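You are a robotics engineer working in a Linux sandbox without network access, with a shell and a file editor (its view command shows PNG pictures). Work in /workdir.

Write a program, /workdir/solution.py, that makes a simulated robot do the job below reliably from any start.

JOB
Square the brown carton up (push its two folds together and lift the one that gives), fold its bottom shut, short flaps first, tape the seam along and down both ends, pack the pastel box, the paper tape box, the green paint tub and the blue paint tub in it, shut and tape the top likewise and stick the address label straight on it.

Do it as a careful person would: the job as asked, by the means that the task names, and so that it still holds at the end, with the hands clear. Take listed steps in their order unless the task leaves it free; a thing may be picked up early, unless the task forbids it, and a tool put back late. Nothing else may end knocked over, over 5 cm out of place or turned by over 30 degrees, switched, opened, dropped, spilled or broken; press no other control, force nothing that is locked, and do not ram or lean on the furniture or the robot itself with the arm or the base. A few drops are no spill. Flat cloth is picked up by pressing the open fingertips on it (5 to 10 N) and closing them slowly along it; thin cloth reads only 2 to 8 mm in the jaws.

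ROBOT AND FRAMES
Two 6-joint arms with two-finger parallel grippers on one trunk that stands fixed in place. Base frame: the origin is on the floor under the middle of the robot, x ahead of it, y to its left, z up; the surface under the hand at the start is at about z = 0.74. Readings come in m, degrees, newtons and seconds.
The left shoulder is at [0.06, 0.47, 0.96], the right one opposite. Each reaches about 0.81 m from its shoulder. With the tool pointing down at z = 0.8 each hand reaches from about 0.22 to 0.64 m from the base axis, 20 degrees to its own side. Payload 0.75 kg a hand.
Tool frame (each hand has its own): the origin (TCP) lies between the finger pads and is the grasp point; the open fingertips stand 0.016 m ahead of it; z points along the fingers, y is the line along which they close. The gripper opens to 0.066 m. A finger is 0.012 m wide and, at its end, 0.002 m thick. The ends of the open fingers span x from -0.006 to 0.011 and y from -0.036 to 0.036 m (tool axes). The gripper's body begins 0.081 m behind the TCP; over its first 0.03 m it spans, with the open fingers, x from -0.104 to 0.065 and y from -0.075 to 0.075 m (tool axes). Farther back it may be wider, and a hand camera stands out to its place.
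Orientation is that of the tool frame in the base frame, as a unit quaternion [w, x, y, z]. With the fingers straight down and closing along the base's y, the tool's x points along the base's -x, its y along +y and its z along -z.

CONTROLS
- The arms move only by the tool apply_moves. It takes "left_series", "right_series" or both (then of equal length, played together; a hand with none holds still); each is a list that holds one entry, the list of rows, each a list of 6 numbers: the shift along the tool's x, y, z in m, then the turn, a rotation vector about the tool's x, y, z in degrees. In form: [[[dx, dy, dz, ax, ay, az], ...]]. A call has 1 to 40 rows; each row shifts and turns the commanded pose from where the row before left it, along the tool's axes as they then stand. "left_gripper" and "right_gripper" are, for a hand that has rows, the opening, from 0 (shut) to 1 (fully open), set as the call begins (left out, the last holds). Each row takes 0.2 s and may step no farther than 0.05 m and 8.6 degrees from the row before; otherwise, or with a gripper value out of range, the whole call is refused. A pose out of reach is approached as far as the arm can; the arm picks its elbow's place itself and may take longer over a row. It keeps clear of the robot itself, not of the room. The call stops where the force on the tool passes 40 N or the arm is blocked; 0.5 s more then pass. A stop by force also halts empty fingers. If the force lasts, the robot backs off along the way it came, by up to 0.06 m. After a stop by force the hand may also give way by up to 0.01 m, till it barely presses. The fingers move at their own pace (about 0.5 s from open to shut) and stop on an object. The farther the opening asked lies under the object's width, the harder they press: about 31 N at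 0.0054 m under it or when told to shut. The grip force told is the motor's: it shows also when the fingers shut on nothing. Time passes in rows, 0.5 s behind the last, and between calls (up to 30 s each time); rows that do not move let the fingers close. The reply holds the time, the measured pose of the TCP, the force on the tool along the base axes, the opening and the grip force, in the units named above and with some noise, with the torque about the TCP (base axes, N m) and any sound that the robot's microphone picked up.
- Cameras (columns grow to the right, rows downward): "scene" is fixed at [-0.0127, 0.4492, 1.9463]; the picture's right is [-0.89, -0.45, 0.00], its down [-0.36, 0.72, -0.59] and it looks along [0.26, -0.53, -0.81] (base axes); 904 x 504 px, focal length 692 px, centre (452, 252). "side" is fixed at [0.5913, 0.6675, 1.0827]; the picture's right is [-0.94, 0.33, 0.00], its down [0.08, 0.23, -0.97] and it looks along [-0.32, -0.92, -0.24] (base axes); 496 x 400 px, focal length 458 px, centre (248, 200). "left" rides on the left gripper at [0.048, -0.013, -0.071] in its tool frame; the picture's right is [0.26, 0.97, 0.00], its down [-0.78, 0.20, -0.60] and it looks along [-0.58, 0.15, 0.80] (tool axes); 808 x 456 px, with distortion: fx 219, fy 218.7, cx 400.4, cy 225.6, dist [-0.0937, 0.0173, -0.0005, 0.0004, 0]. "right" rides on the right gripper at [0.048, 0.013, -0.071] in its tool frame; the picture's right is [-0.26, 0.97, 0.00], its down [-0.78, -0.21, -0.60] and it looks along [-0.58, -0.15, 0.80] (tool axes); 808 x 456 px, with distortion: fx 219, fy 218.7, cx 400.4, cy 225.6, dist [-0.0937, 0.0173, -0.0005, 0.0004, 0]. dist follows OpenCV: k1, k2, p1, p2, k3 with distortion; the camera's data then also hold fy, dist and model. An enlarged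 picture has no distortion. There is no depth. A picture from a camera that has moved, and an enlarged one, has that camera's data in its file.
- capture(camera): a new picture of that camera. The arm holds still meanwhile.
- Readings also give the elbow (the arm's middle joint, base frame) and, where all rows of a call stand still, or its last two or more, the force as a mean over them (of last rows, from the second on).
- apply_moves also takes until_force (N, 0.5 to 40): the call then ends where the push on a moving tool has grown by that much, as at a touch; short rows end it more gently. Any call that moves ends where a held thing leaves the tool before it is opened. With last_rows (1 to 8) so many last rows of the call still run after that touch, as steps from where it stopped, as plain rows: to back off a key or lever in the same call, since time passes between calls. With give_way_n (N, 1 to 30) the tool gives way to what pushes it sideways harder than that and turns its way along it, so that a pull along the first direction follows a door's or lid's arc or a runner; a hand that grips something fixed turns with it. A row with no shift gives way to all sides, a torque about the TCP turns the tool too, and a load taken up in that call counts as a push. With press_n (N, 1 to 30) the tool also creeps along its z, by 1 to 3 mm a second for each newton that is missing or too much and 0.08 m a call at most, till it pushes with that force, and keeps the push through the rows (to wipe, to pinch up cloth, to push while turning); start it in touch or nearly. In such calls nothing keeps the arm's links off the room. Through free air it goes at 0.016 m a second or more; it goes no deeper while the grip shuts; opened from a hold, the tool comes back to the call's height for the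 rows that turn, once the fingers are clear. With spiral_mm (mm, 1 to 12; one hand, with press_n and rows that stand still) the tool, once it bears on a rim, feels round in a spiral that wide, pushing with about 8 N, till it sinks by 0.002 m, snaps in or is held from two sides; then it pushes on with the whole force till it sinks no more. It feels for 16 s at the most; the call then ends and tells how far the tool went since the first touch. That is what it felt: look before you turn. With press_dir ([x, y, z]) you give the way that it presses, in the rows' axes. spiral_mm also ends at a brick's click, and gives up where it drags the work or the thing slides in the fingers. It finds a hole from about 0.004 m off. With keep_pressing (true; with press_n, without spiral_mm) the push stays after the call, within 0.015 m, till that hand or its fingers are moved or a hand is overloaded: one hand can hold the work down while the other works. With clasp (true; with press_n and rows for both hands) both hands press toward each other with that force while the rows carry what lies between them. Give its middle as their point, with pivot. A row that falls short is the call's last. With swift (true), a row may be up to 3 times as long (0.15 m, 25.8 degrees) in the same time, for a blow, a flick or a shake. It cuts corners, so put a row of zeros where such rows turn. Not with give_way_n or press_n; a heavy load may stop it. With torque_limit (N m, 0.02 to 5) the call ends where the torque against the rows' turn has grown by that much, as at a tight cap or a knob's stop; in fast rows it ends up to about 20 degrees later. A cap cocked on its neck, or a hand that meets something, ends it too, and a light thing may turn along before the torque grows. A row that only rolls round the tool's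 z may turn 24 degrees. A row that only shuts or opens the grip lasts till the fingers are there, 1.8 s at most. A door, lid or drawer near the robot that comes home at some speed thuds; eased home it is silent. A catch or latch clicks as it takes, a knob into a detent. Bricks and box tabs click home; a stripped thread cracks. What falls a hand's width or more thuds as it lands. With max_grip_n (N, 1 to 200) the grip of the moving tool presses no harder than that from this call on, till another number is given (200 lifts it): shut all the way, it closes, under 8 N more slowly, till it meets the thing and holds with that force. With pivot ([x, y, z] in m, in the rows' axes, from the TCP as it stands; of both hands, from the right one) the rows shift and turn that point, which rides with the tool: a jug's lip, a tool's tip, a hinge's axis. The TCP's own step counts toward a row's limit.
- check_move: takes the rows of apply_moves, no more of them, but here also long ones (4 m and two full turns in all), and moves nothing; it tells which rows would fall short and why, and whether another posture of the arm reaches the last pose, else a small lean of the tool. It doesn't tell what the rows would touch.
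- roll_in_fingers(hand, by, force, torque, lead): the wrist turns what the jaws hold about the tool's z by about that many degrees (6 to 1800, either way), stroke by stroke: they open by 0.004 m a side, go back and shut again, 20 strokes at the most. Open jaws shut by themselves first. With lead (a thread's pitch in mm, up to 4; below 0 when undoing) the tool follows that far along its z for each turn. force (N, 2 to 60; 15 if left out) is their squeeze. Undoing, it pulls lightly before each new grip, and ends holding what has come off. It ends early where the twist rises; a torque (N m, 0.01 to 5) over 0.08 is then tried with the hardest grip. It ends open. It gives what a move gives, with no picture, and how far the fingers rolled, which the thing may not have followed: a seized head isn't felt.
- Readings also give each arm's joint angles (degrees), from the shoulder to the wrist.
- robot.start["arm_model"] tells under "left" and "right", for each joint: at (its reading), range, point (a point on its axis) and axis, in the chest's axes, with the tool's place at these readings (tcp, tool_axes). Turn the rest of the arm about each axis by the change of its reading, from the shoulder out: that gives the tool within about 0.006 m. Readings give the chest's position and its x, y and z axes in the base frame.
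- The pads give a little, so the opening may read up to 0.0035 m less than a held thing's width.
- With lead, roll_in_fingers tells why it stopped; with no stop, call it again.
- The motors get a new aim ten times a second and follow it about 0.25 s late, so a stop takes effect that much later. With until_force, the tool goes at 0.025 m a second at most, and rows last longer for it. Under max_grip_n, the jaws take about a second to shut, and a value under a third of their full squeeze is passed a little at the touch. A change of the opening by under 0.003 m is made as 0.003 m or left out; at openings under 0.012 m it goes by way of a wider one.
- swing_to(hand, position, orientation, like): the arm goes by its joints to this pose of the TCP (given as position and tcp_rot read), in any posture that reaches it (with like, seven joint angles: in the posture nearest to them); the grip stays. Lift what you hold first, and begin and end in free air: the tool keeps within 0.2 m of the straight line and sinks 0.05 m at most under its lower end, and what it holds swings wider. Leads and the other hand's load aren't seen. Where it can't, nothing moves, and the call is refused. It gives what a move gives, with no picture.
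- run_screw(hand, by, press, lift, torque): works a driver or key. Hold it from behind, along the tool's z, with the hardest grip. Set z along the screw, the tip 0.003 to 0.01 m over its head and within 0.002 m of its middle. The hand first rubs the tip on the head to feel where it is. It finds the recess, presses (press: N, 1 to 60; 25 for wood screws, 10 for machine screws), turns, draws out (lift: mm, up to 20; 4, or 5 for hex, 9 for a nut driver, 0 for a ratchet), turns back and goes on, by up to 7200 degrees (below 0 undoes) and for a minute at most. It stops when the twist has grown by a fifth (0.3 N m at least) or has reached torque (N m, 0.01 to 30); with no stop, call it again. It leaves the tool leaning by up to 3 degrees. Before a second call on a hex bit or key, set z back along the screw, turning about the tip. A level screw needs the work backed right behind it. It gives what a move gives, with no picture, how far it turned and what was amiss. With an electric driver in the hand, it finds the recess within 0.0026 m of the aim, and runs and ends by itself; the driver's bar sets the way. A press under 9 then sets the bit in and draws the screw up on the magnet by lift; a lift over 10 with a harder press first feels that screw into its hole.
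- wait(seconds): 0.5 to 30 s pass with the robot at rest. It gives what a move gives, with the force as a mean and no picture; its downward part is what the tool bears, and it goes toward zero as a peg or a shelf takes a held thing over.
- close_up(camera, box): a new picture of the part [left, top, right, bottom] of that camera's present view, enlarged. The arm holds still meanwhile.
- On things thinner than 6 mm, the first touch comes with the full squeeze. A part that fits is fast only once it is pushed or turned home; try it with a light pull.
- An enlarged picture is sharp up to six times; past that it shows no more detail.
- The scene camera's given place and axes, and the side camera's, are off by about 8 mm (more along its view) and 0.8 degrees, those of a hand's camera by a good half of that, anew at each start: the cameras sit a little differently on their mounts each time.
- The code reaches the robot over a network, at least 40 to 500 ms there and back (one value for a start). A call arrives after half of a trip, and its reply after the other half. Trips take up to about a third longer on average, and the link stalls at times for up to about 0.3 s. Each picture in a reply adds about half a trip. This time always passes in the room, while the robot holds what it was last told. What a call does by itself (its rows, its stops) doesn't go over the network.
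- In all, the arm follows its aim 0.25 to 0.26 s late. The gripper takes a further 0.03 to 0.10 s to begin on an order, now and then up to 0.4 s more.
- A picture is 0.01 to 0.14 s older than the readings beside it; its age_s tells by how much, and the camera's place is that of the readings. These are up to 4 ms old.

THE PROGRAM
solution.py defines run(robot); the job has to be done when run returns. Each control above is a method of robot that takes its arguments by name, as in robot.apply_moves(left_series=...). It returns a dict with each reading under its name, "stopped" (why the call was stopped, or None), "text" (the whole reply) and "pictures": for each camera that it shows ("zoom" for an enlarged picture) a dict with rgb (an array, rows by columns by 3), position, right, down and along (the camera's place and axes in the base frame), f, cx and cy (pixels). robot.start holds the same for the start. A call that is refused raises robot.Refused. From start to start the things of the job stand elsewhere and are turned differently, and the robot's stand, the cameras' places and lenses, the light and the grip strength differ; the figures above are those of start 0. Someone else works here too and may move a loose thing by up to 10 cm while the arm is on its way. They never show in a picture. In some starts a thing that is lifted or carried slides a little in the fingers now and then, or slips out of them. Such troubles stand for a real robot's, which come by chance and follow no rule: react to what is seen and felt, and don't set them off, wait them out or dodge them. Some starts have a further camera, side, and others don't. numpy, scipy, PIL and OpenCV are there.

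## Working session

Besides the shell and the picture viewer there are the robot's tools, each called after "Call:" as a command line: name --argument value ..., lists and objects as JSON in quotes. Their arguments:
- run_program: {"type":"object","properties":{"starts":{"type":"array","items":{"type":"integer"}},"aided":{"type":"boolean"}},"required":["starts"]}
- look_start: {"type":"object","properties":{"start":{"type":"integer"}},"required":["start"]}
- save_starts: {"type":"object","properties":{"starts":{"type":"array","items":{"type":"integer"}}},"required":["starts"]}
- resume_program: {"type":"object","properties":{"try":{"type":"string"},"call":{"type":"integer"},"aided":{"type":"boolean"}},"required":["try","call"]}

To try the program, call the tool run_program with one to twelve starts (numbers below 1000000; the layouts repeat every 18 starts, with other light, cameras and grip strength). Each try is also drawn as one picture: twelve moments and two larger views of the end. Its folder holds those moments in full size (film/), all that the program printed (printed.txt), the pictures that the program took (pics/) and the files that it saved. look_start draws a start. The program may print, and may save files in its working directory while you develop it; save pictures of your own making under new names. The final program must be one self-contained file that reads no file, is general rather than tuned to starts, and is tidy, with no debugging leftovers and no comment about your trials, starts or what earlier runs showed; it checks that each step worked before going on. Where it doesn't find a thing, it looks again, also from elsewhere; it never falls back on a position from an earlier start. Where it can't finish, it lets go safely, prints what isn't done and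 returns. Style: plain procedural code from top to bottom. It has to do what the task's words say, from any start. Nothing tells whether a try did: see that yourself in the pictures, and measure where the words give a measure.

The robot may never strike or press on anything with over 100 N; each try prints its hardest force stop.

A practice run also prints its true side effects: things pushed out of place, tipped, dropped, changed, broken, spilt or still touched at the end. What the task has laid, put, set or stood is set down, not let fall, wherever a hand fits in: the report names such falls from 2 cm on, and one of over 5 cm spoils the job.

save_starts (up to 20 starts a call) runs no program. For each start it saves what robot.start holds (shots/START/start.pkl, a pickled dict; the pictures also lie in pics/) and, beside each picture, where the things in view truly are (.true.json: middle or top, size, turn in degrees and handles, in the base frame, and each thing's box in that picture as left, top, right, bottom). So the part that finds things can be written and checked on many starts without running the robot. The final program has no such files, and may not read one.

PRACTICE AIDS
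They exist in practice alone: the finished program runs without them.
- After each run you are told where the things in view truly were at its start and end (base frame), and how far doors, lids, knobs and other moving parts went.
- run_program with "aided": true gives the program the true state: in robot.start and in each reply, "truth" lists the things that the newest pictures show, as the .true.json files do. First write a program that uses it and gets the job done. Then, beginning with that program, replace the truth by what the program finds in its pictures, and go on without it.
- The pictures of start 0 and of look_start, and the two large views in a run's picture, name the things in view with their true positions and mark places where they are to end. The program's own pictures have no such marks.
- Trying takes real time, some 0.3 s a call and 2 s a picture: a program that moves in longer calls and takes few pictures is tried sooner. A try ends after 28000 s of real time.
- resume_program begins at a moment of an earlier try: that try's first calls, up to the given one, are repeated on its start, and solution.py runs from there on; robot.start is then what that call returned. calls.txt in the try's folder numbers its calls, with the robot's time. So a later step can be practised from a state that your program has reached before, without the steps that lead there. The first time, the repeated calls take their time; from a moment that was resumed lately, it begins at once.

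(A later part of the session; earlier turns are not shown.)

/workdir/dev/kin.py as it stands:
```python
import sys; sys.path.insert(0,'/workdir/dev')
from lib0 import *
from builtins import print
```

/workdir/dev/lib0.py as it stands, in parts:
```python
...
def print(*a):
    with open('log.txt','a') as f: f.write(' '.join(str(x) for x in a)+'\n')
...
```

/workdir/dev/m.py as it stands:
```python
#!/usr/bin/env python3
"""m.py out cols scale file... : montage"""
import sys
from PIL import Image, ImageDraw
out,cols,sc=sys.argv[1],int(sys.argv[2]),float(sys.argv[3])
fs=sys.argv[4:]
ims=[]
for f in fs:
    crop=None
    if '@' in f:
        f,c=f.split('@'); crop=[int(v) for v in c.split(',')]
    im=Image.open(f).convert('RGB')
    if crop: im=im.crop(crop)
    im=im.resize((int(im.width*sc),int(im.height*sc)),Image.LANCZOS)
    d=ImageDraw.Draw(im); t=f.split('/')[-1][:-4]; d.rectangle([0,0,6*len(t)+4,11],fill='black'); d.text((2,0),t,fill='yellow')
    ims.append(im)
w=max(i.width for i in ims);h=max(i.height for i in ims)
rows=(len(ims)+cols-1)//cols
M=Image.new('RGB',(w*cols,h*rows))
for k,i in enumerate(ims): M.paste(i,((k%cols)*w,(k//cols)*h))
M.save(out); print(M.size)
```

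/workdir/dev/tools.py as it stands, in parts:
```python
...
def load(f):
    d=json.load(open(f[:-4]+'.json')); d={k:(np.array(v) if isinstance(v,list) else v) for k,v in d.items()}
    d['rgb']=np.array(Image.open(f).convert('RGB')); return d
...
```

```bash
cd /workdir; for e in e6 e7 e14 e15 e17 e18 e21 e22; do echo "#### $e"; cat dev/$e.py; done; cat runs/040_*/log.txt | cut -c1-130 | tail -32
```

```text
#### e6
def pick(h,P,R,Q,RQ):
    swing(h,P+0.14*Z,R,grip=0.066,quiet=True); go(h,P+0.03*Z,quiet=True); go(h,P-0.006*Z,step=0.01,hold=1)
    go(h,grip=0,hold=6,max_grip_n=12); up(h,0.2)
    swing(h,Q+0.05*Z,RQ,quiet=True); go(h,Q-0.008*Z,step=0.01,hold=1); go(h,grip=0.066,hold=3,quiet=True); up(h,0.12)
def run(robot):
    begin(robot)
    pick('left',V(0.305,0.077,0.761),aim(-4),V(0.06,0.2,0.854),aim(-90))
    pick('left',V(0.429,0.042,0.768),aim(-49,15),V(0.06,0.11,0.861),aim(-90,15))
    swing('left',V(0.3,0.3,1.0),aim(-30,10),quiet=True)
    see('parked'); truth('pastel','blue paint')
    yaw=-66.4; u=rot(Z,yaw)@X; c=V(0.351,-0.136,0.74)
    R0=aim(yaw+90); P=c+0.09*u
    swing('right',P+0.1*Z,R0,grip=0.066,quiet=True); go('right',P+0.04*Z,quiet=True); go('right',P+0.012*Z,step=0.008,hold=1); carton_truth('pressed')
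    go('right',V(0.32,-0.13-0.09,0.752),aim(0),step=0.008,turn=2,hold=2); carton_truth('dragged')
    up('right',0.1); see('free')
    mark('a')
    c,yaw=front(); u=rot(Z,yaw)@X; v=np.cross(Z,u); c=c-0.015*v
    Lf=c-0.101*u; Rf=c+0.241*u; T=(0.002,0,0.015); P=Lf-0.008*u
    RR=aim(yaw+180,5,90)
    swing('right',*at_tip(Rf+0.02*u+0.10*Z,RR,T),grip=0,quiet=True,max_grip_n=200)
    go('right',*at_tip(Rf+0.015*u+0.02*Z,RR,T),step=0.02,quiet=True)
    for lam,ro in ((40,-90),(40,-80),(40,-70),(40,-60),(34,-70),(34,-55)):
        RL=aim(yaw,lam,ro)
        swing('left',*at_tip(P+0.04*Z,RL,T),grip=0,quiet=True,max_grip_n=200)
        go('left',*at_tip(P-0.008*Z,RL,T),step=0.008,hold=1)
        for rl,d in ((5,0.03),(12,0.03),(5,0.022),(5,0.014)):
            RR=aim(yaw+180,rl,90)
            def right(th,d,dz=0,**k):
                co,si=cs(th); Q=c+(0.092+0.14*co)*u+0.14*si*Z; e=Q-Lf; e/=np.linalg.norm(e)
                return at_tip(Q-d*e+dz*Z,RR,T)
            way('right',[right(0,-0.018,0.005),right(0,-0.018,-0.004),right(0,d,-0.004),right(10,d)],step=0.007,hold=1,quiet=True)
            t=S['truth']; print('lam',lam,ro,'rl',rl,d,'F',ints(S['f','right']),'lw',now('left wall'),'tilt',t['brown carton']['tilt'],'yaw',t['brown carton']['yaw'])
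            way('right',[right(0,d/2),right(0,-0.018,0.005)],step=0.008,quiet=True)
        go('left',*at_tip(P+0.04*Z,RL,T),quiet=True)
#### e7
def run(robot):
    begin(robot)
    c,yaw=front(); u=rot(Z,yaw)@X; v=np.cross(Z,u); c=c-0.015*v
    Lf=c-0.101*u; Rf=c+0.241*u; T=(0.002,0,0.015); P=Lf-0.004*u
    go('right',grip=0,max_grip_n=200,quiet=True); go('left',grip=0,max_grip_n=200,quiet=True)
    RL=aim(yaw,42,-65); RR=aim(yaw+180,12,90)
    jump('left',*at_tip(P-0.006*u+0.06*Z,RL,T)); go('left',*at_tip(P-0.006*u+0.01*Z,RL,T),step=0.01)
    r=touch('left',-Z); print(r['text'][-300:])
    jump('right',*at_tip(Rf+0.02*u+0.06*Z,RR,T)); go('right',*at_tip(Rf+0.02*u+0.01*Z,RR,T),step=0.01)
    touch('right',-Z)
    go('right',S['cmd','right'][0]+0.004*Z-0.02*u,step=0.005,hold=1)
    p=S['cmd','right'][0]
    way('right',[(p,None)]*10+[(p+0.03*Z,None)],step=0.005,press_n=22,press_dir=[float(a) for a in RR.T@-u]); carton_truth('opened')
    c,yaw=front(); u=rot(Z,yaw)@X; c=c-0.015*v
    def right(th,**k):
        co,si=cs(th); go('right',*at_tip(c+(0.103+0.14*co)*u+(0.14*si-0.004)*Z,RR,T),step=0.008,hold=1,**k); carton_truth('R %g'%th)
    for th in (30,45,60,75): right(th)
    go('right',S['cmd','right'][0]+0.08*u,step=0.01,quiet=True); see('rest')
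    mark('a')
    c,yaw=front(); u=rot(Z,yaw)@X; Lf=c-0.103*u
    RL=aim(yaw,68)
    way('left',[(S['cmd','left'][0]-0.02*u+0.08*Z,None)],quiet=True)
    jump('left',*at_tip(Lf-0.03*u+0.1*Z,RL,T))
    go('left',*at_tip(Lf-0.005*u+0.03*Z,RL,T),step=0.01,hold=1,grip=0.066)
    RR=aim(yaw+180,30,0)
    jump('right',*at_tip(c+0.21*u+0.11*Z,RR,T))
    for th in (90,100,108,116,124):
        co,si=cs(th)
        go('right',*at_tip(c+(0.104+0.115*co)*u+(0.115*si)*Z,RR,T),step=0.008,hold=1,grip=0.066); carton_truth('over %d'%th)
        go('right',*at_tip(c+0.18*u+0.11*Z,RR,T),step=0.01,quiet=True); carton_truth('rest')
        if now('left wall')>87: break
    call('wait',seconds=10); see('10s')
    mark('b')
#### e14
def run(robot):
    begin(robot)
    c,yaw=front(); u=rot(Z,yaw)@X; v=np.cross(Z,u); c=c-0.008*u
    def at(th,dz=0,du=0):
        co,si=cs(th); R=aim(yaw+180,-max(0,th-70)*0.5,90)
        K=c+(0.102+0.135*co+du)*u+(0.006+0.135*si+dz)*Z
        return at_tip(K,R,(0.002,-0.009*np.sign(R[:,1]@u),-0.002))
    def arcs(a,b,force,hold=0):
        o=S['cmd','right'][0]-at(a)[0]
        r=way('right',[(at(t)[0]+o,at(t)[1]) for t in np.linspace(a,b,max(2,int(abs(b-a)/2)))[1:]],press_n=force,keep_pressing=True,step=0.01,hold=hold,quiet=True)
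        show('arc %d'%b,['right']); carton_truth(); return r
    way('right',[at(28,0.06,0.04),at(28,0,0.03)],quiet=True); fine('right',*at(28,0,0.015))
    for t in (28,45,60):
        go('right',*at(t,-0.003*t/60),step=0.006,hold=1); carton_truth('R %d'%t)
    mark('a')
    r=arcs(63,76,8,4); print(r['text'][-400:])
    go('left',S['cmd','left'][0]-0.06*u+0.03*Z,step=0.004); carton_truth('no fence')
    jump('left',V(0.25,0.3,0.95),aim(-40,20)); carton_truth()
    arcs(76,100,8); arcs(100,120,6)
    zoom('side',c+0.07*Z,0.3)
    mark('b')
    pause(30); carton_truth('held'); show('held')
    arcs(120,95,5); arcs(95,80,4)
    up('right',0.1,step=0.005); see('free'); pause(20); see('20s')
    mark('c')
#### e15
def run(robot):
    begin(robot); T=(0.002,0,0.015)
    c,yaw=front(); u=rot(Z,yaw)@X; v=np.cross(Z,u)
    def at(th,dz=0,du=0):
        co,si=cs(th); R=aim(yaw+180,max(0,th-80)*0.0,90)
        K=c+(0.102+0.135*co+du)*u+(0.006+0.135*si+dz)*Z
        return at_tip(K,R,(0.002,-0.009*np.sign(R[:,1]@u),-0.002))
    go('right',*at(74,-0.008),step=0.005,hold=1); carton_truth('74')
    p,R=S['cmd','left']; tip=p+R@np.array(T)
    way('left',[at_tip(tip+h*Z+k*u,aim(yaw,pi,-75),T) for h,pi,k in ((0.015,48,0),(0.03,56,0.003),(0.048,65,0.005))],step=0.004,turn=3,hold=1); carton_truth('left up'); zoom('scene',c+0.07*Z,0.35)
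    mark('a')
    for t in (85,95,105,115,125):
        go('right',*at(t,-0.008-(t-74)*0.0002),step=0.005,hold=1); carton_truth('over %d'%t)
    zoom('scene',c+0.07*Z,0.35)
    mark('b')
    pause(30); carton_truth('held'); show('held')
    for t in (115,105,95,85,75,65):
        go('right',*at(t,-0.016),step=0.005,hold=1); carton_truth('back %d'%t)
    go('right',*at(65,-0.016,0.05)); see('free'); pause(20); see('20s')
    mark('c')
#### e17
def run(robot):
    begin(robot); T=(0.002,0,0.015)
    c=V(0.323,-0.113,0.74); yaw=-87; u=rot(Z,yaw)@X; v=np.cross(Z,u)
    def at(th,dz=0,du=0):
        co,si=cs(th); R=aim(yaw+180,0,90)
        K=c+(0.102+0.135*co+du)*u+(0.006+0.135*si+dz)*Z
        return at_tip(K,R,(0.002,-0.009*np.sign(R[:,1]@u),-0.002))
    way('right',[at(a,-0.008-(a-74)*0.0002) for a in (85,95,105,113)],step=0.005,hold=1); carton_truth('over')
    pause(30); carton_truth('held')
    way('right',[at(a,-0.008) for a in np.arange(103,44,-10)]+[at(45,0.02,0.03)],step=0.005,hold=1,quiet=True); carton_truth('  back')
    go('left',S['cmd','left'][0]-0.07*u-0.015*Z,step=0.004); carton_truth('down')
    pause(10); see('free')
    c,yaw=front(); u=rot(Z,yaw)@X; v=np.cross(Z,u)
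    up('left',0.12); up('right',0.05)
    mark('a')
    M=c+0.09*Z+0.09*np.cos(np.radians(lw()))*u
    RL=aim(yaw,90,-90); RR=aim(yaw+180,90,90)
    jump('left',M-0.16*u+0.08*Z,RL); jump('right',M+0.16*u+0.08*Z,RR)
    move(left=(M-0.14*u,RL),right=(M+0.14*u,RR),grip=dict(left=0.066,right=0.066),step=0.02)
    fine('left',M-0.125*u,RL); fine('right',M+0.125*u,RR); carton_truth('near')
    mark('b')
    r=move(left=(None,None),right=(None,None),hold=12,press_n=8,clasp=True,pivot=[0,0,0.12]); carton_truth('clasp')
    snap('scene')
    mark('c')
    def carry(shift,turn,n,force=8):
        pr,Rr=S['at','right']; pl,Rl=S['at','left']; mid=(pr+pl)/2; args={}
        for h,R in (('left',Rl),('right',Rr)):
            rows=[]
            for k in range(n):
                rows.append([float(a) for a in np.r_[R.T@shift/n,R.T@turn/n]])
                R=Rot.from_rotvec(np.radians(turn/n)).as_matrix()@R
            args[h+'_series']=[rows]
        r=call('apply_moves',press_n=force,clasp=True,pivot=[float(a) for a in Rr.T@(mid-pr)],**args)
        for h in HANDS: S['cmd',h]=S['at',h]
        show('carry '+str(r['stopped'])); carton_truth()
    carry(0.08*Z,0*Z,6); snap('scene')
    carry(0*Z,-90*u,14); snap('scene')
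    mark('d')
#### e18
def run(robot):
    begin(robot); T=(0.002,0,0.015)
    c,yaw=box(); u=rot(Z,yaw)@X
    carry((0.862-c[2])*Z,0*Z,8)
    move(left=(S['cmd','left'][0]-0.04*u,None),right=(S['cmd','right'][0]+0.04*u,None),step=0.008); box_truth('set')
    move(left=(S['cmd','left'][0]+0.1*Z,None),right=(S['cmd','right'][0]+0.1*Z,None),grip=dict(left=0,right=0),quiet=True); snap('scene'); box_truth('free')
    mark('a')
    c,yaw=box(); u=rot(Z,yaw)@X
    R={-1:aim(yaw,30,-90),1:aim(yaw+180,30,90)}
    def tip(s,ph,r):
        co,si=cs(ph); return at_tip(c+0.047*Z+s*u*(0.098-r*si+0.005*co)+(r*co+0.005*si)*Z,R[s],T)
    jump('left',*tip(-1,-25,0.07)); jump('right',*tip(1,-25,0.07))
    fine('left',*tip(-1,-15,0.06)); fine('right',*tip(1,-15,0.06))
    def both(L,**k): return move(left=[tip(-1,*a) for a in L],right=[tip(1,*a) for a in L],step=0.008,hold=1,**k)
    rad=lambda a:0.06-0.025*min(max(a,0),135)/135
    for top,t in ((30,0),(60,0),(90,0),(90,10),(110,0),(125,0),(125,10)):
        both([(a,rad(a)) for a in list(np.arange(0,top,15))+[top]])
        if t: pause(t)
        box_truth('fold %d %ds'%(top,t))
        if top==125 and t: snap('scene')
        both([(a,rad(a)) for a in np.arange(top-15,-16,-15)],quiet=True); box_truth('   rest')
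    pause(20); snap('scene'); box_truth('20s')
    mark('b')
#### e21
def run(robot):
    begin(robot); T=(0.002,0,0.015)
    c,yaw=box(); u=rot(Z,yaw)@X
    R={-1:aim(yaw,22,-90),1:aim(yaw+180,22,90)}
    def inner(s,du,dz,g):
        """inner fingertip du inside the hinge, dz above it"""
        return at_tip(c+(0.047+dz)*Z+s*u*(0.098-du),R[s],(0.002,-g/2*np.sign(R[s][:,1]@u*s),0.016))
    move(left=(S['cmd','left'][0]+0.05*Z-0.02*u,None),right=(S['cmd','right'][0]+0.05*Z+0.02*u,None),quiet=True,grip=dict(left=0.066,right=0.066))
    fine('left',*inner(-1,0.04,0.04,0.066)); fine('right',*inner(1,0.04,0.04,0.066))
    def both(L,g,**k): return move(left=[inner(-1,*a,g) for a in L],right=[inner(1,*a,g) for a in L],step=0.006,hold=1,grip=dict(left=g,right=g),**k)
    both([(0.04,0.0),(0.035,-0.025)],0.066); box_truth('down')
    for g in (0.05,0.04,0.03,0.024,0.019,0.015):
        both([(min(0.035,g*0.93-0.004),-0.025)],g); box_truth('gap %g'%g)
    snap('scene'); snap('right')
    pause(15); box_truth('held'); show()
    move(left=(None,None),right=(None,None),grip=dict(left=0.05,right=0.05),hold=3,quiet=True); box_truth('open')
    move(left=(S['cmd','left'][0]+0.06*Z,None),right=(S['cmd','right'][0]+0.06*Z,None),quiet=True,step=0.01); box_truth('up')
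    move(left=(S['cmd','left'][0]+0.08*Z-0.08*u,None),right=(S['cmd','right'][0]+0.08*Z+0.08*u,None),quiet=True)
    pause(20); snap('scene'); box_truth('20s')
    mark('b')
#### e22
def run(robot):
    begin(robot); T=(0.002,0,0.015)
    c,yaw=box(); u=rot(Z,yaw)@X; v=np.cross(Z,u)
    go('left',S['cmd','left'][0]+V(0,0.08,0.03),quiet=True)
    def pinch(c,yaw,dz=0):
        u=rot(Z,yaw)@X; v=np.cross(Z,u); return (c-0.071*v+(0.09+dz)*Z,aim(yaw,0,180))
    swing('right',*pinch(c,yaw,0.1),grip=0.04,quiet=True); fine('right',*pinch(c,yaw,0.05)); go('right',*pinch(c,yaw),step=0.015,hold=1)
    go('right',grip=0,hold=4); box_truth('pinched')
    c1=V(0.36,-0.11,0.861); y1=-12
    o=S['cmd','right'][0]-pinch(c,yaw)[0]
    way('right',[(pinch(c+(c1-c)*k,yaw+(y1-yaw)*k)[0]+o,pinch(c,yaw+(y1-yaw)*k)[1]) for k in np.linspace(0,1,20)[1:]],hold=1); box_truth('turned')
    go('right',grip=0.04,hold=2,quiet=True); up('right',0.08); snap('scene'); box_truth('free')
    mark('a')
    c,yaw=box(); u=rot(Z,yaw)@X; v=np.cross(Z,u)
    R={1:aim(yaw-90,60),-1:aim(yaw+90,60)}; du={1:-0.055,-1:-0.055}
    def tip(s,ph,r):
        co,si=cs(ph); return at_tip(c+du[s]*u+0.051*Z+s*v*(0.069-r*si+0.005*co)+(r*co+0.005*si)*Z,R[s],(0.005,0,0.016))
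    go('right',S['cmd','right'][0]-0.1*v+0.03*Z,quiet=True,grip=0)
    swing('right',tip(-1,-15,0.06)[0]-0.06*v+0.04*Z,R[-1]); swing('left',tip(1,-15,0.06)[0]+0.06*v+0.04*Z,R[1],grip=0)
    fine('left',*tip(1,-15,0.06),grip=0); fine('right',*tip(-1,-15,0.06),grip=0)
    def both(L,**k): return move(left=[tip(1,*a) for a in L],right=[tip(-1,*a) for a in L],step=0.008,hold=1,**k)
    rad=lambda a:0.06-0.015*min(max(a,0),90)/90
    for a in (15,30,45,60,75,90,95):
        both([(a,rad(a))]); box_truth('fold %d'%a)
    snap('scene')
    mark('b')
    pause(20); show(); box_truth('held')
    way('left',[tip(1,87,0.06),tip(1,88,0.08),tip(1,91,0.08)],step=0.005,hold=1); box_truth('slid')
    go('right',S['cmd','right'][0]+0.08*Z-0.08*v,step=0.01); box_truth('one hand'); snap('scene'); snap('left')
    mark('c')
149 fine 1,-1,-1 l 324,2,980 e 2,-2,6 F 4,-2,2 g 0.0 q 45,20,98,74,49,-103
151 fine -1,1,0 r 281,-193,981 e -3,-2,0 F -7,-7,-1 g 0.0 q 30,-15,143,86,40,-115
152  l 319,-24,987 e 2,3,6 F -3,8,3 g 0.0 q 48,22,94,73,47,-100
152  r 288,-168,981 e -1,-3,0 F -8,-10,-1 g 0.0 q 35,-12,140,89,36,-115
      B fold 15 357,-104,862 yaw -14 tilt 90 lw 87.2 | B l101 r99 f8 b8 | T l? r? f0 b1
153  l 316,-35,983 e 2,4,8 F -7,14,4 g 0.0 q 49,23,93,73,46,-100
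153  r 291,-155,975 e 0,-4,1 F -9,-14,2 g 0.0 q 37,-9,138,92,35,-117
      B fold 30 358,-104,861 yaw -14 tilt 90 lw 87.2 | B l101 r99 f18 b19 | T l0 r? f0 b?
154  l 316,-46,976 e 4,4,11 F -6,14,4 g 0.0 q 50,25,91,74,45,-100
154  r 294,-145,969 e 1,-4,4 F -8,-14,4 g 0.0 q 38,-7,138,97,34,-121
      B fold 45 358,-103,861 yaw -14 tilt 90 lw 87.2 | B l101 r99 f30 b29 | T l0 r? f0 b?
155  l 313,-55,969 e 2,1,15 F -5,12,6 g 0.0 q 51,27,90,75,44,-101
155  r 295,-136,962 e 1,-2,9 F -6,-10,7 g 0.0 q 39,-4,137,102,34,-126
      B fold 60 358,-103,861 yaw -14 tilt 90 lw 87.2 | B l101 r99 f42 b40 | T l0 r? f0 b?
156  l 311,-61,959 e 1,0,17 F -6,11,7 g 0.0 q 52,28,90,77,43,-102
156  r 297,-130,950 e 1,0,9 F -6,-6,7 g 0.0 q 40,-2,137,106,34,-131
      B fold 75 358,-104,861 yaw -14 tilt 90 lw 87.2 | B l101 r99 f59 b50 | T l0 r? f0 b?
157  l 310,-64,951 e 1,-4,22 F 0,-1,9 g 0.0 q 52,29,90,79,43,-105
157  r 297,-126,942 e 2,4,12 F 0,1,10 g 0.0 q 41,1,137,110,34,-135
      B fold 90 358,-104,861 yaw -14 tilt 90 lw 87.2 | B l101 r99 f71 b58 | T l0 r? f0 b?
158  l 311,-65,947 e 1,-4,22 F 1,0,9 g 0.0 q 52,30,90,79,43,-106
158  r 298,-126,938 e 3,4,13 F 2,1,10 g 0.0 q 41,1,137,111,35,-137
      B fold 95 358,-103,861 yaw -14 tilt 90 lw 87.2 | B l101 r99 f75 b62 | T l0 r? f0 b?
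MARK b 159
160  l 310,-64,942 e 1,-3,17 F 0,1,8 g 0.0 q 52,30,90,79,43,-106
160  r 298,-128,934 e 2,2,9 F -1,0,8 g 0.0 q 40,2,138,111,35,-137
      B held 358,-102,861 yaw -14 tilt 90 lw 87.2 | B l101 r99 f79 b66 | T l0 r? f-1 b?
161  l 305,-95,940 e 2,0,12 F -7,12,5 g 0.0 q 55,34,84,76,41,-100
      B slid 357,-108,861 yaw -14 tilt 90 lw 87.2 | B l101 r99 f81 b71 | T l0 r? f3 b?
162  r 282,-207,1003 e 3,2,-2 F 8,8,-2 g 0.0 q 27,-20,142,78,44,-106
      B one hand 357,-109,861 yaw -14 tilt 90 lw 87.2 | B l101 r99 f71 b71 | T l0 r? f? b1
MARK c 164
```

```bash
cd /workdir; cat dev/cal.py dev/calfit.py dev/camerr.py dev/tools.py; ls runs | tr '\n' ' '; ls shots/7 shots/7/pics; python3 -c "
import json
t=json.load(open('shots/7/pics/000_left.true.json'))
print(json.dumps(t)[:1500])"
```

```text
def run(robot):
    begin(robot); rng=np.random.default_rng(1); D=[]
    T=S['truth']; c=np.array(T['brown carton']['centre']) if 'brown carton' in T else V(0.38,-0.15,0.74)
    for h in ('right','left'):
        o='left' if h=='right' else 'right'
        jump(o,shoulder(o)+V(0.28,0,0.08),aim(0,10))
        n=0
        while n<22:
            p=V(rng.uniform(0.2,0.45),rng.uniform(-0.4,0.0) if h=='right' else rng.uniform(-0.12,0.2),rng.uniform(0.95,1.05))
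            R=aim(azim(h,p)+rng.uniform(-70,70),rng.uniform(-10,60),rng.choice([0,0,90,-90])+rng.uniform(-20,20))
            q=ik(h,p,R,V(0,0,90,0,60,0))
            if not okq(q) or q[2]<55 or abs(q[4])<15 or abs(q[3])>110 or abs(q[5])>150: continue
            s=1 if h=='right' else -1
            e=p+R@V(.048,.013*s,-.071); a=R@V(-.58,-.15*s,.8); d=c-e
            if a@d/np.linalg.norm(d)<0.8: continue
            try: r=jump(h,p,R,q)
            except robot.Refused as ex: print(ex); continue
            dv=rng.normal(size=3); dv*=0.03/np.linalg.norm(dv)
            r=go(h,p+dv,step=0.01,hold=3,quiet=True)
            pic=call('capture',camera=h)
            D.append(dict(h=h,cmd=S['cmd',h],dv=dv,r={k:v for k,v in r.items() if k not in('pictures','truth')},pic={k:v for k,v in pic['pictures'][h].items() if k!='rgb'},truth=pic['truth']))
            n+=1
    pickle.dump(D,open('cal.pkl','wb'))
    for h,o,s in (('left','right',1),):
        jump('left',V(0.35,0.1,1.1),aim(-90,90,0)); go('left',grip=0,hold=3)
        P=V(0.35,0.13,1.1)
        for ro in (0,-90):
            jump('left',V(0.35,0.0,1.05),aim(-90,90,ro))
            p,R=look_R('right',V(0.2,-0.05,1.05)+V(0,0,0.0),V(0.35,0.03,1.05))
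            zoom('scene',V(0.35,0.04,1.05),0.2); zoom('side',V(0.35,0.04,1.05),0.2)
        jump('left',V(0.35,0.0,1.0),aim(-20,0,0)); zoom('side',V(0.35,0.0,1.04),0.16)
        jump('left',V(0.35,0.0,1.0),aim(-110,0,0)); zoom('side',V(0.35,0.0,1.04),0.16)
import sys,pickle; sys.path.insert(0,'/workdir/dev')
from kin import *
from scipy.optimize import least_squares
def jac(h,q):
    p,R,_=fk(h,q); J=np.zeros((6,6))
    for i in range(6):
        d=np.zeros(6); d[i]=0.01; p2,R2,_=fk(h,q+d)
        J[:3,i]=(p2-p)/np.radians(0.01); J[3:,i]=Rot.from_matrix(R2@R.T).as_rotvec()/np.radians(0.01)
    return J
def pose(r,h):
    w,x,y,z=r[h+'_tcp_rot']; return np.array(r[h+'_position']),Rot.from_quat([x,y,z,w]).as_matrix()
def corners(t):
    s=np.array(t['size'])/2; R=rot(Z,t['yaw'])
    return np.array([np.array(t['centre'])+R@(s*[a,b,c]) for a in(-1,1) for b in(-1,1) for c in(-1,1)])
if __name__=='__main__':
  D=pickle.load(open('/workdir/runs/020_start7/cal.pkl','rb'))
  print([t for t in D[0]['truth'] if t['name'] in('brown carton','blue tape gun')])
  for h in HANDS:
    A=[];B=[]
    for d in D:
        if d['h']!=h: continue
        r=d['r']; q=np.delete(r[h+'_joint angles'],2); p,R=pose(r,h); qm=ik(h,p,R,q); qc=ik(h,*d['cmd'],q)
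        tau=jac(h,qm).T@np.r_[r[h+'_mean force'],r[h+'_wrist_torque']]
        A.append(np.radians(qm-qc));B.append(tau)
    A=np.array(A);B=np.array(B)
    for i in range(6):
        k=np.polyfit(A[:,i],B[:,i],1); print(h,i,'K %.1f off %.2f res %.2f'%(k[0],k[1],np.std(B[:,i]-np.polyval(k,A[:,i]))),'dq deg',np.round(np.degrees(np.percentile(A[:,i],[0,25,50,75,100])),2),'tau',np.round(np.percentile(B[:,i],[0,50,100]),2))
import sys; sys.path.insert(0,'/workdir/dev')
from lib0 import *
from scipy.optimize import least_squares
for s in range(18):
    d=pickle.load(open(f'/workdir/shots/{s}/start.pkl','rb'))
    out=[]
    for cam in ('left','right','scene'):
        pic=d['pictures'][cam]; th=json.load(open(f'/workdir/shots/{s}/pics/000_{cam}.true.json'))['things']
        obs=[]
        for t in th:
            if 'box' in t and 'size' in t and 'centre' in t and any(k in t['name'] for k in('box','label')):
                c=np.array([[i,j,k] for i in(-.5,.5) for j in (-.5,.5) for k in (-.5,.5)])*t['size']@rot(Z,t['yaw']).T+t['centre']
                b=t['box']
                if b[0]>0 and b[1]>0 and b[2]<pic['rgb'].shape[1] and b[3]<pic['rgb'].shape[0]: obs.append((c,b))
        if len(obs)<2: out.append(cam+' -'); continue
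        def res(x):
            Rr=Rot.from_rotvec(x[:3]).as_matrix(); p=dict(pic,position=pic['position']+x[3:],right=Rr@pic['right'],down=Rr@pic['down'],along=Rr@pic['along'])
            r=[]
            for c,b in obs:
                u=project(p,c); r+=list(np.r_[u.min(0),u.max(0)]-b)
            return np.r_[r,x[3:]/0.01]
        f=least_squares(res,np.zeros(6))
        out.append('%s n%d rot %s sh %s rms %.1f'%(cam,len(obs),np.round(np.degrees(f.x[:3]),1),np.round(f.x[3:]*1000),np.sqrt(np.mean(f.fun**2))))
    print(s,' | '.join(out))
import sys; sys.path.insert(0,'/workdir/dev')
from kin import *
from PIL import Image
def load(f):
    d=json.load(open(f[:-4]+'.json')); d={k:(np.array(v) if isinstance(v,list) else v) for k,v in d.items()}
    d['rgb']=np.array(Image.open(f).convert('RGB')); return d
def rectify(pic,o,ax,ay,w,h,res=0.0005,grid=0.01):
    """image centred at o, ax to the right, ay up"""
    W,H=int(w/res),int(h/res)
    u,v=np.meshgrid((np.arange(W)-W/2)*res,-(np.arange(H)-H/2)*res)
    P=o+u.reshape(-1,1)*ax+v.reshape(-1,1)*ay
    m=project(pic,P).reshape(H,W,2).astype(np.float32)
    im=cv2.remap(pic['rgb'],m[...,0],m[...,1],cv2.INTER_CUBIC)
    if grid:
        for k in range(-60,61):
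            x=int(W/2+k*grid/res); y=int(H/2-k*grid/res)
            L=10 if k%5==0 else 4
            cv2.line(im,(x,0),(x,L),(255,0,0),1); cv2.line(im,(0,y),(L,y),(255,0,0),1)
            if k%5==0:
                ov=im.copy(); cv2.line(ov,(x,0),(x,H),(255,0,0),1); cv2.line(ov,(0,y),(W,y),(255,0,0),1); im=cv2.addWeighted(ov,.35,im,.65,0)
                cv2.putText(im,str(int(k*grid*1000)),(x+2,20),0,.35,(255,0,0)); cv2.putText(im,str(int(k*grid*1000)),(12,y-2),0,.35,(255,0,0))
    return im
002_start0 003_start0 004_start7 005_start7 006_start7 007_start7 008_start7 009_start7 010_start7 011_start7 012_start7 013_start7 014_start7 015_start7 016_start7 017_start7 018_start7 019_start7 020_start4 020_start7 021_start7 022_start7 023_start7 024_start7 025_start7 026_start7 027_start7 028_start7 029_start7 030_start7 031_start7 032_start7 033_start7 034_start7 035_start7 036_start7 037_start7 038_start7 039_start7 040_start7 041_start7 042_start7 043_start7 044_start7 045_start7 046_start7 047_start7 048_start7 049_start7 shots/7:
pics
start.pkl

shots/7/pics:
000_left.json
000_left.png
000_left.true.json
000_right.json
000_right.png
000_right.true.json
000_scene.json
000_scene.png
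000_scene.true.json
000_side.json
000_side.png
000_side.true.json
{"time_s": 0.0, "things": [{"name": "brown carton", "centre": [0.351, -0.136, 0.742], "size": [0.2, 0.101, 0.004], "yaw": -66.0, "tilt": 0, "foot_top_z": [0.74, 0.743], "box": [206, 38, 327, 140]}, {"name": "pastel box", "centre": [0.305, 0.077, 0.75], "size": [0.09, 0.052, 0.02], "yaw": -4.0, "tilt": 0, "foot_top_z": [0.74, 0.76], "box": [367, 49, 418, 127]}, {"name": "brown carton inside", "top": [0.311, -0.154, 0.813], "size": [0.188, 0.128], "yaw": -66.0}, {"name": "paper tape box", "centre": [0.4, 0.196, 0.755], "size": [0.085, 0.048, 0.03], "yaw": -26.0, "tilt": 0, "foot_top_z": [0.74, 0.77], "box": [423, 137, 480, 197]}, {"name": "green paint tub", "centre": [0.51, -0.047, 0.76], "size": [0.044, 0.044, 0.041], "yaw": -75.0, "tilt": 0, "foot_top_z": [0.74, 0.781], "box": [309, 196, 321, 217]}, {"name": "blue paint tub", "centre": [0.429, 0.042, 0.76], "size": [0.044, 0.044, 0.041], "yaw": 22.0, "tilt": 0, "foot_top_z": [0.74, 0.781], "box": [343, 153, 372, 185]}, {"name": "address label", "centre": [0.535, 0.093, 0.815], "size": [0.06, 0.09, 0.0], "yaw": -66.0, "tilt": 0, "foot_top_z": [0.814, 0.816], "box": [353, 216, 399, 263]}, {"name": "brown carton back wall", "centre": [0.407, -0.264, 0.751], "moves": "turns", "axis": [-0.92, -0.4, 0.0], "pivot": [0.447, -0.356, 0.749], "now": 178.0, "shut_open": [90.0, 0.0], "box": [104, 67, 250, 170]}, {"name": "brown carton back top flap", "centre": [0.486, -0.23, 0.751], "handles": [[0.511, -0.219, 0.751]], "moves": "turns", "
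```

```bash
cd /workdir; python3 dev/calfit.py | tail -12; ls runs/020_start7/pics | head -60 | tr '\n' ' '; ls runs/020_start4/*.pkl; python3 dev/m.py pics/a.png 4 0.5 $(ls runs/020_start7/pics/*right.png | head -6) $(ls runs/020_start7/pics/*left.png | sed -n 3,8p)
```

```text
left 0 K 95.3 off -0.14 res 0.84 dq deg [-0.29 -0.15 -0.09  0.11  0.38] tau [-1.76 -0.19  1.33]
left 1 K 22.9 off -0.07 res 1.14 dq deg [-0.15  0.26  0.5   1.98  2.2 ] tau [-2.04  0.32  3.08]
left 2 K 490.5 off -3.25 res 1.79 dq deg [-0.1   0.13  0.28  0.68  1.02] tau [-4.34 -0.41  4.75]
left 3 K 34.7 off -0.04 res 0.32 dq deg [-0.48 -0.18 -0.05  0.11  0.51] tau [-1.09 -0.07  0.62]
left 4 K -36.0 off 0.02 res 2.10 dq deg [-0.48 -0.17  0.04  0.17  0.7 ] tau [-3.24 -0.1   3.37]
left 5 K 3.8 off 0.01 res 0.03 dq deg [-0.7  -0.26  0.05  0.2   0.33] tau [-0.07  0.01  0.07]
right 0 K 101.4 off 0.03 res 0.55 dq deg [-0.36 -0.14 -0.06  0.15  0.36] tau [-1.12 -0.09  1.81]
right 1 K -20.2 off 1.02 res 1.28 dq deg [-0.28  0.11  0.91  1.58  2.31] tau [-1.55  0.73  2.78]
right 2 K 425.7 off -2.67 res 1.59 dq deg [-0.35 -0.06  0.59  0.87  1.31] tau [-5.54  2.19  6.01]
right 3 K 15.3 off -0.07 res 0.40 dq deg [-0.39 -0.27 -0.09 -0.    0.27] tau [-1.32 -0.11  0.69]
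right 4 K -156.9 off -0.04 res 2.41 dq deg [-0.68 -0.23 -0.09  0.2   0.41] tau [-3.81 -0.16  3.67]
right 5 K 1.5 off -0.01 res 0.03 dq deg [-0.41 -0.15 -0.01  0.2   0.57] tau [-0.1  -0.01  0.06]
000_left.json 000_left.png 000_right.json 000_right.png 000_scene.json 000_scene.png 000_side.json 000_side.png 005_right.json 005_right.png 008_right.json 008_right.png 012_right.json 012_right.png 016_right.json 016_right.png 019_right.json 019_right.png 023_right.json 023_right.png 026_right.json 026_right.png 030_right.json 030_right.png 034_right.json 034_right.png 037_right.json 037_right.png 041_right.json 041_right.png 045_right.json 045_right.png 048_right.json 048_right.png 052_right.json 052_right.png 056_right.json 056_right.png 060_right.json 060_right.png 063_right.json 063_right.png 067_right.json 067_right.png 071_right.json 071_right.png 074_right.json 074_right.png 078_right.json 078_right.png 081_right.json 081_right.png 086_left.json 086_left.png 090_left.json 090_left.png 094_left.json 094_left.png 097_left.json 097_left.png runs/020_start4/cal.pkl
(1616, 684)
```

View /workdir/pics/a.png

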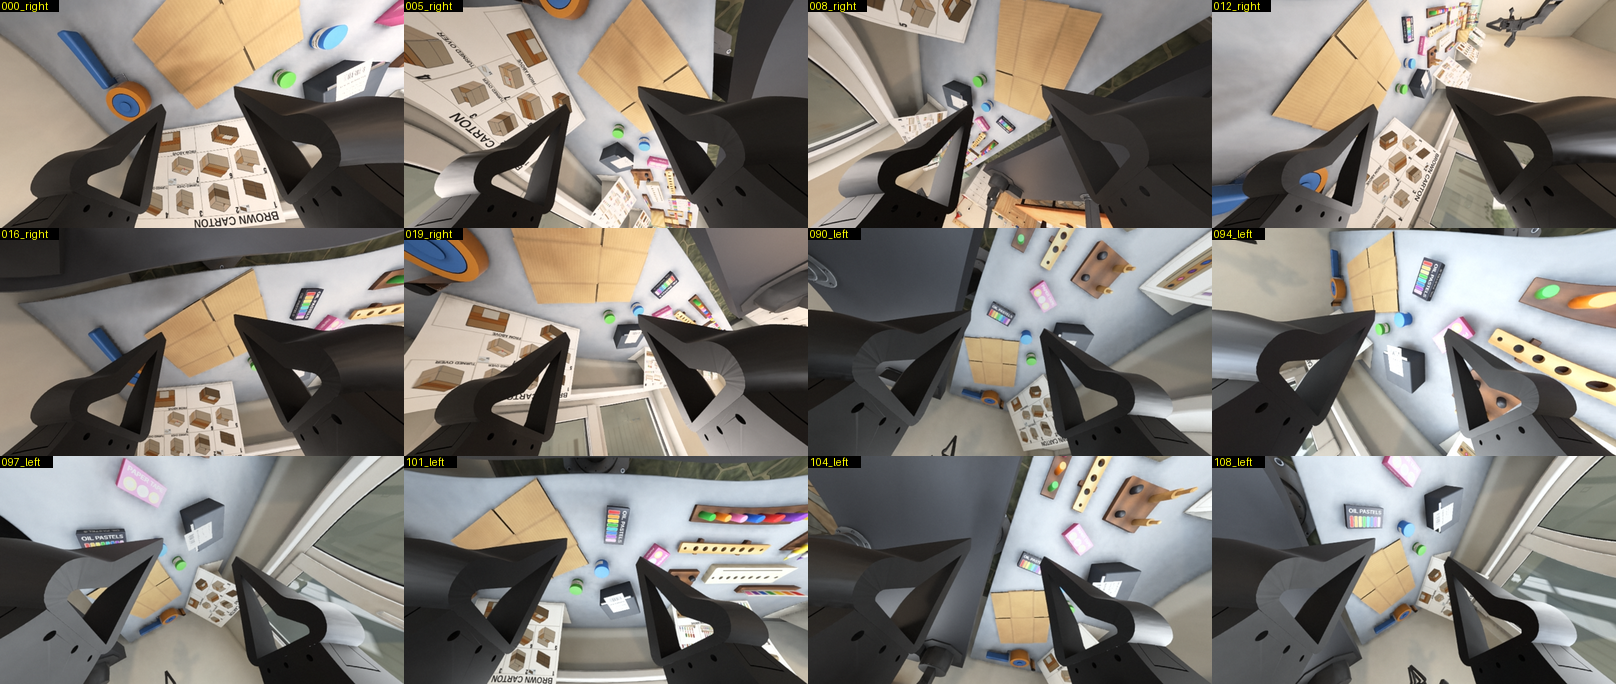

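```bash
cd /workdir; python3 - <<'E'
import pickle,numpy as np
from PIL import Image,ImageDraw
M=Image.new('RGB',(5*400,4*300))
for s in range(18):
    d=pickle.load(open(f'shots/{s}/start.pkl','rb')); p=d['pictures']['scene']
    im=Image.fromarray(p['rgb']).crop((130,20,730,470)).resize((400,300),Image.LANCZOS); ImageDraw.Draw(im).text((3,3),str(s),fill='red')
    M.paste(im,((s%5)*400,(s//5)*300))
    print(s,p['rgb'].shape,np.round(p['position'],2),np.round(p['along'],2),round(p['f']),'side' in d['pictures'],d['pictures']['left']['rgb'].shape,round(d['pictures']['left']['f']),np.round(d['left_position'],2),np.round(d['right_position'],2))
M.save('pics/a.png')
E
```

```text
0 (504, 904, 3) [-0.01  0.45  1.95] [ 0.26 -0.53 -0.81] 692 True (456, 808, 3) 219 [0.35 0.01 0.99] [ 0.4  -0.37  1.02]
1 (504, 904, 3) [-0.04  0.41  1.6 ] [ 0.34 -0.55 -0.76] 612 True (456, 808, 3) 219 [0.38 0.18 1.01] [ 0.36 -0.21  0.98]
2 (504, 904, 3) [0.59 0.4  1.63] [-0.17 -0.49 -0.86] 643 True (456, 808, 3) 219 [0.27 0.11 1.06] [ 0.38 -0.18  1.  ]
3 (504, 904, 3) [0.76 0.41 1.47] [-0.47 -0.51 -0.72] 574 True (456, 808, 3) 219 [0.33 0.12 0.99] [ 0.39 -0.15  0.95]
4 (504, 904, 3) [0.02 0.31 1.64] [ 0.3  -0.47 -0.83] 508 True (456, 808, 3) 219 [0.34 0.09 1.02] [ 0.46 -0.36  1.01]
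5 (504, 904, 3) [0.73 0.4  1.56] [-0.4  -0.48 -0.78] 692 True (456, 808, 3) 219 [0.32 0.14 1.01] [ 0.27 -0.11  1.06]
6 (504, 904, 3) [-0.06  0.4   1.47] [ 0.47 -0.55 -0.69] 626 True (456, 808, 3) 219 [0.32 0.16 1.06] [ 0.31 -0.17  1.05]
7 (504, 904, 3) [-0.13  0.4   1.49] [ 0.49 -0.54 -0.69] 692 True (456, 808, 3) 219 [0.34 0.09 1.04] [ 0.42 -0.27  0.97]
8 (504, 904, 3) [0.66 0.35 1.6 ] [-0.31 -0.48 -0.82] 610 True (456, 808, 3) 219 [0.33 0.13 1.03] [ 0.33 -0.13  1.02]
9 (504, 904, 3) [0.   0.33 1.57] [ 0.44 -0.48 -0.76] 618 True (456, 808, 3) 219 [0.34 0.11 1.02] [ 0.35 -0.22  1.05]
10 (504, 904, 3) [-0.15  0.46  1.45] [ 0.54 -0.56 -0.63] 669 True (456, 808, 3) 219 [0.37 0.19 1.01] [ 0.32 -0.15  1.04]
11 (504, 904, 3) [0.7  0.22 1.57] [-0.32 -0.48 -0.81] 692 True (456, 808, 3) 219 [0.29 0.02 1.05] [ 0.43 -0.34  1.02]
12 (504, 904, 3) [-0.03  0.32  1.66] [ 0.31 -0.5  -0.81] 570 True (456, 808, 3) 219 [0.34 0.08 0.98] [ 0.36 -0.21  0.98]
13 (504, 904, 3) [-0.26  0.43  1.37] [ 0.62 -0.57 -0.54] 692 True (456, 808, 3) 219 [0.27 0.09 1.07] [ 0.32 -0.15  1.04]
14 (504, 904, 3) [0.89 0.19 1.59] [-0.53 -0.38 -0.76] 646 True (456, 808, 3) 219 [0.29 0.03 1.07] [ 0.36 -0.32  1.04]
15 (504, 904, 3) [-0.41  0.54  1.64] [ 0.56 -0.56 -0.6 ] 692 True (456, 808, 3) 219 [0.35 0.07 1.03] [ 0.44 -0.4   1.05]
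16 (504, 904, 3) [0.63 0.84 1.59] [-0.24 -0.75 -0.62] 692 True (456, 808, 3) 219 [0.35 0.04 1.02] [ 0.41 -0.25  1.  ]
17 (504, 904, 3) [0.69 0.4  1.54] [-0.25 -0.56 -0.79] 607 True (456, 808, 3) 219 [0.35 0.07 0.98] [ 0.41 -0.28  1.02]
```

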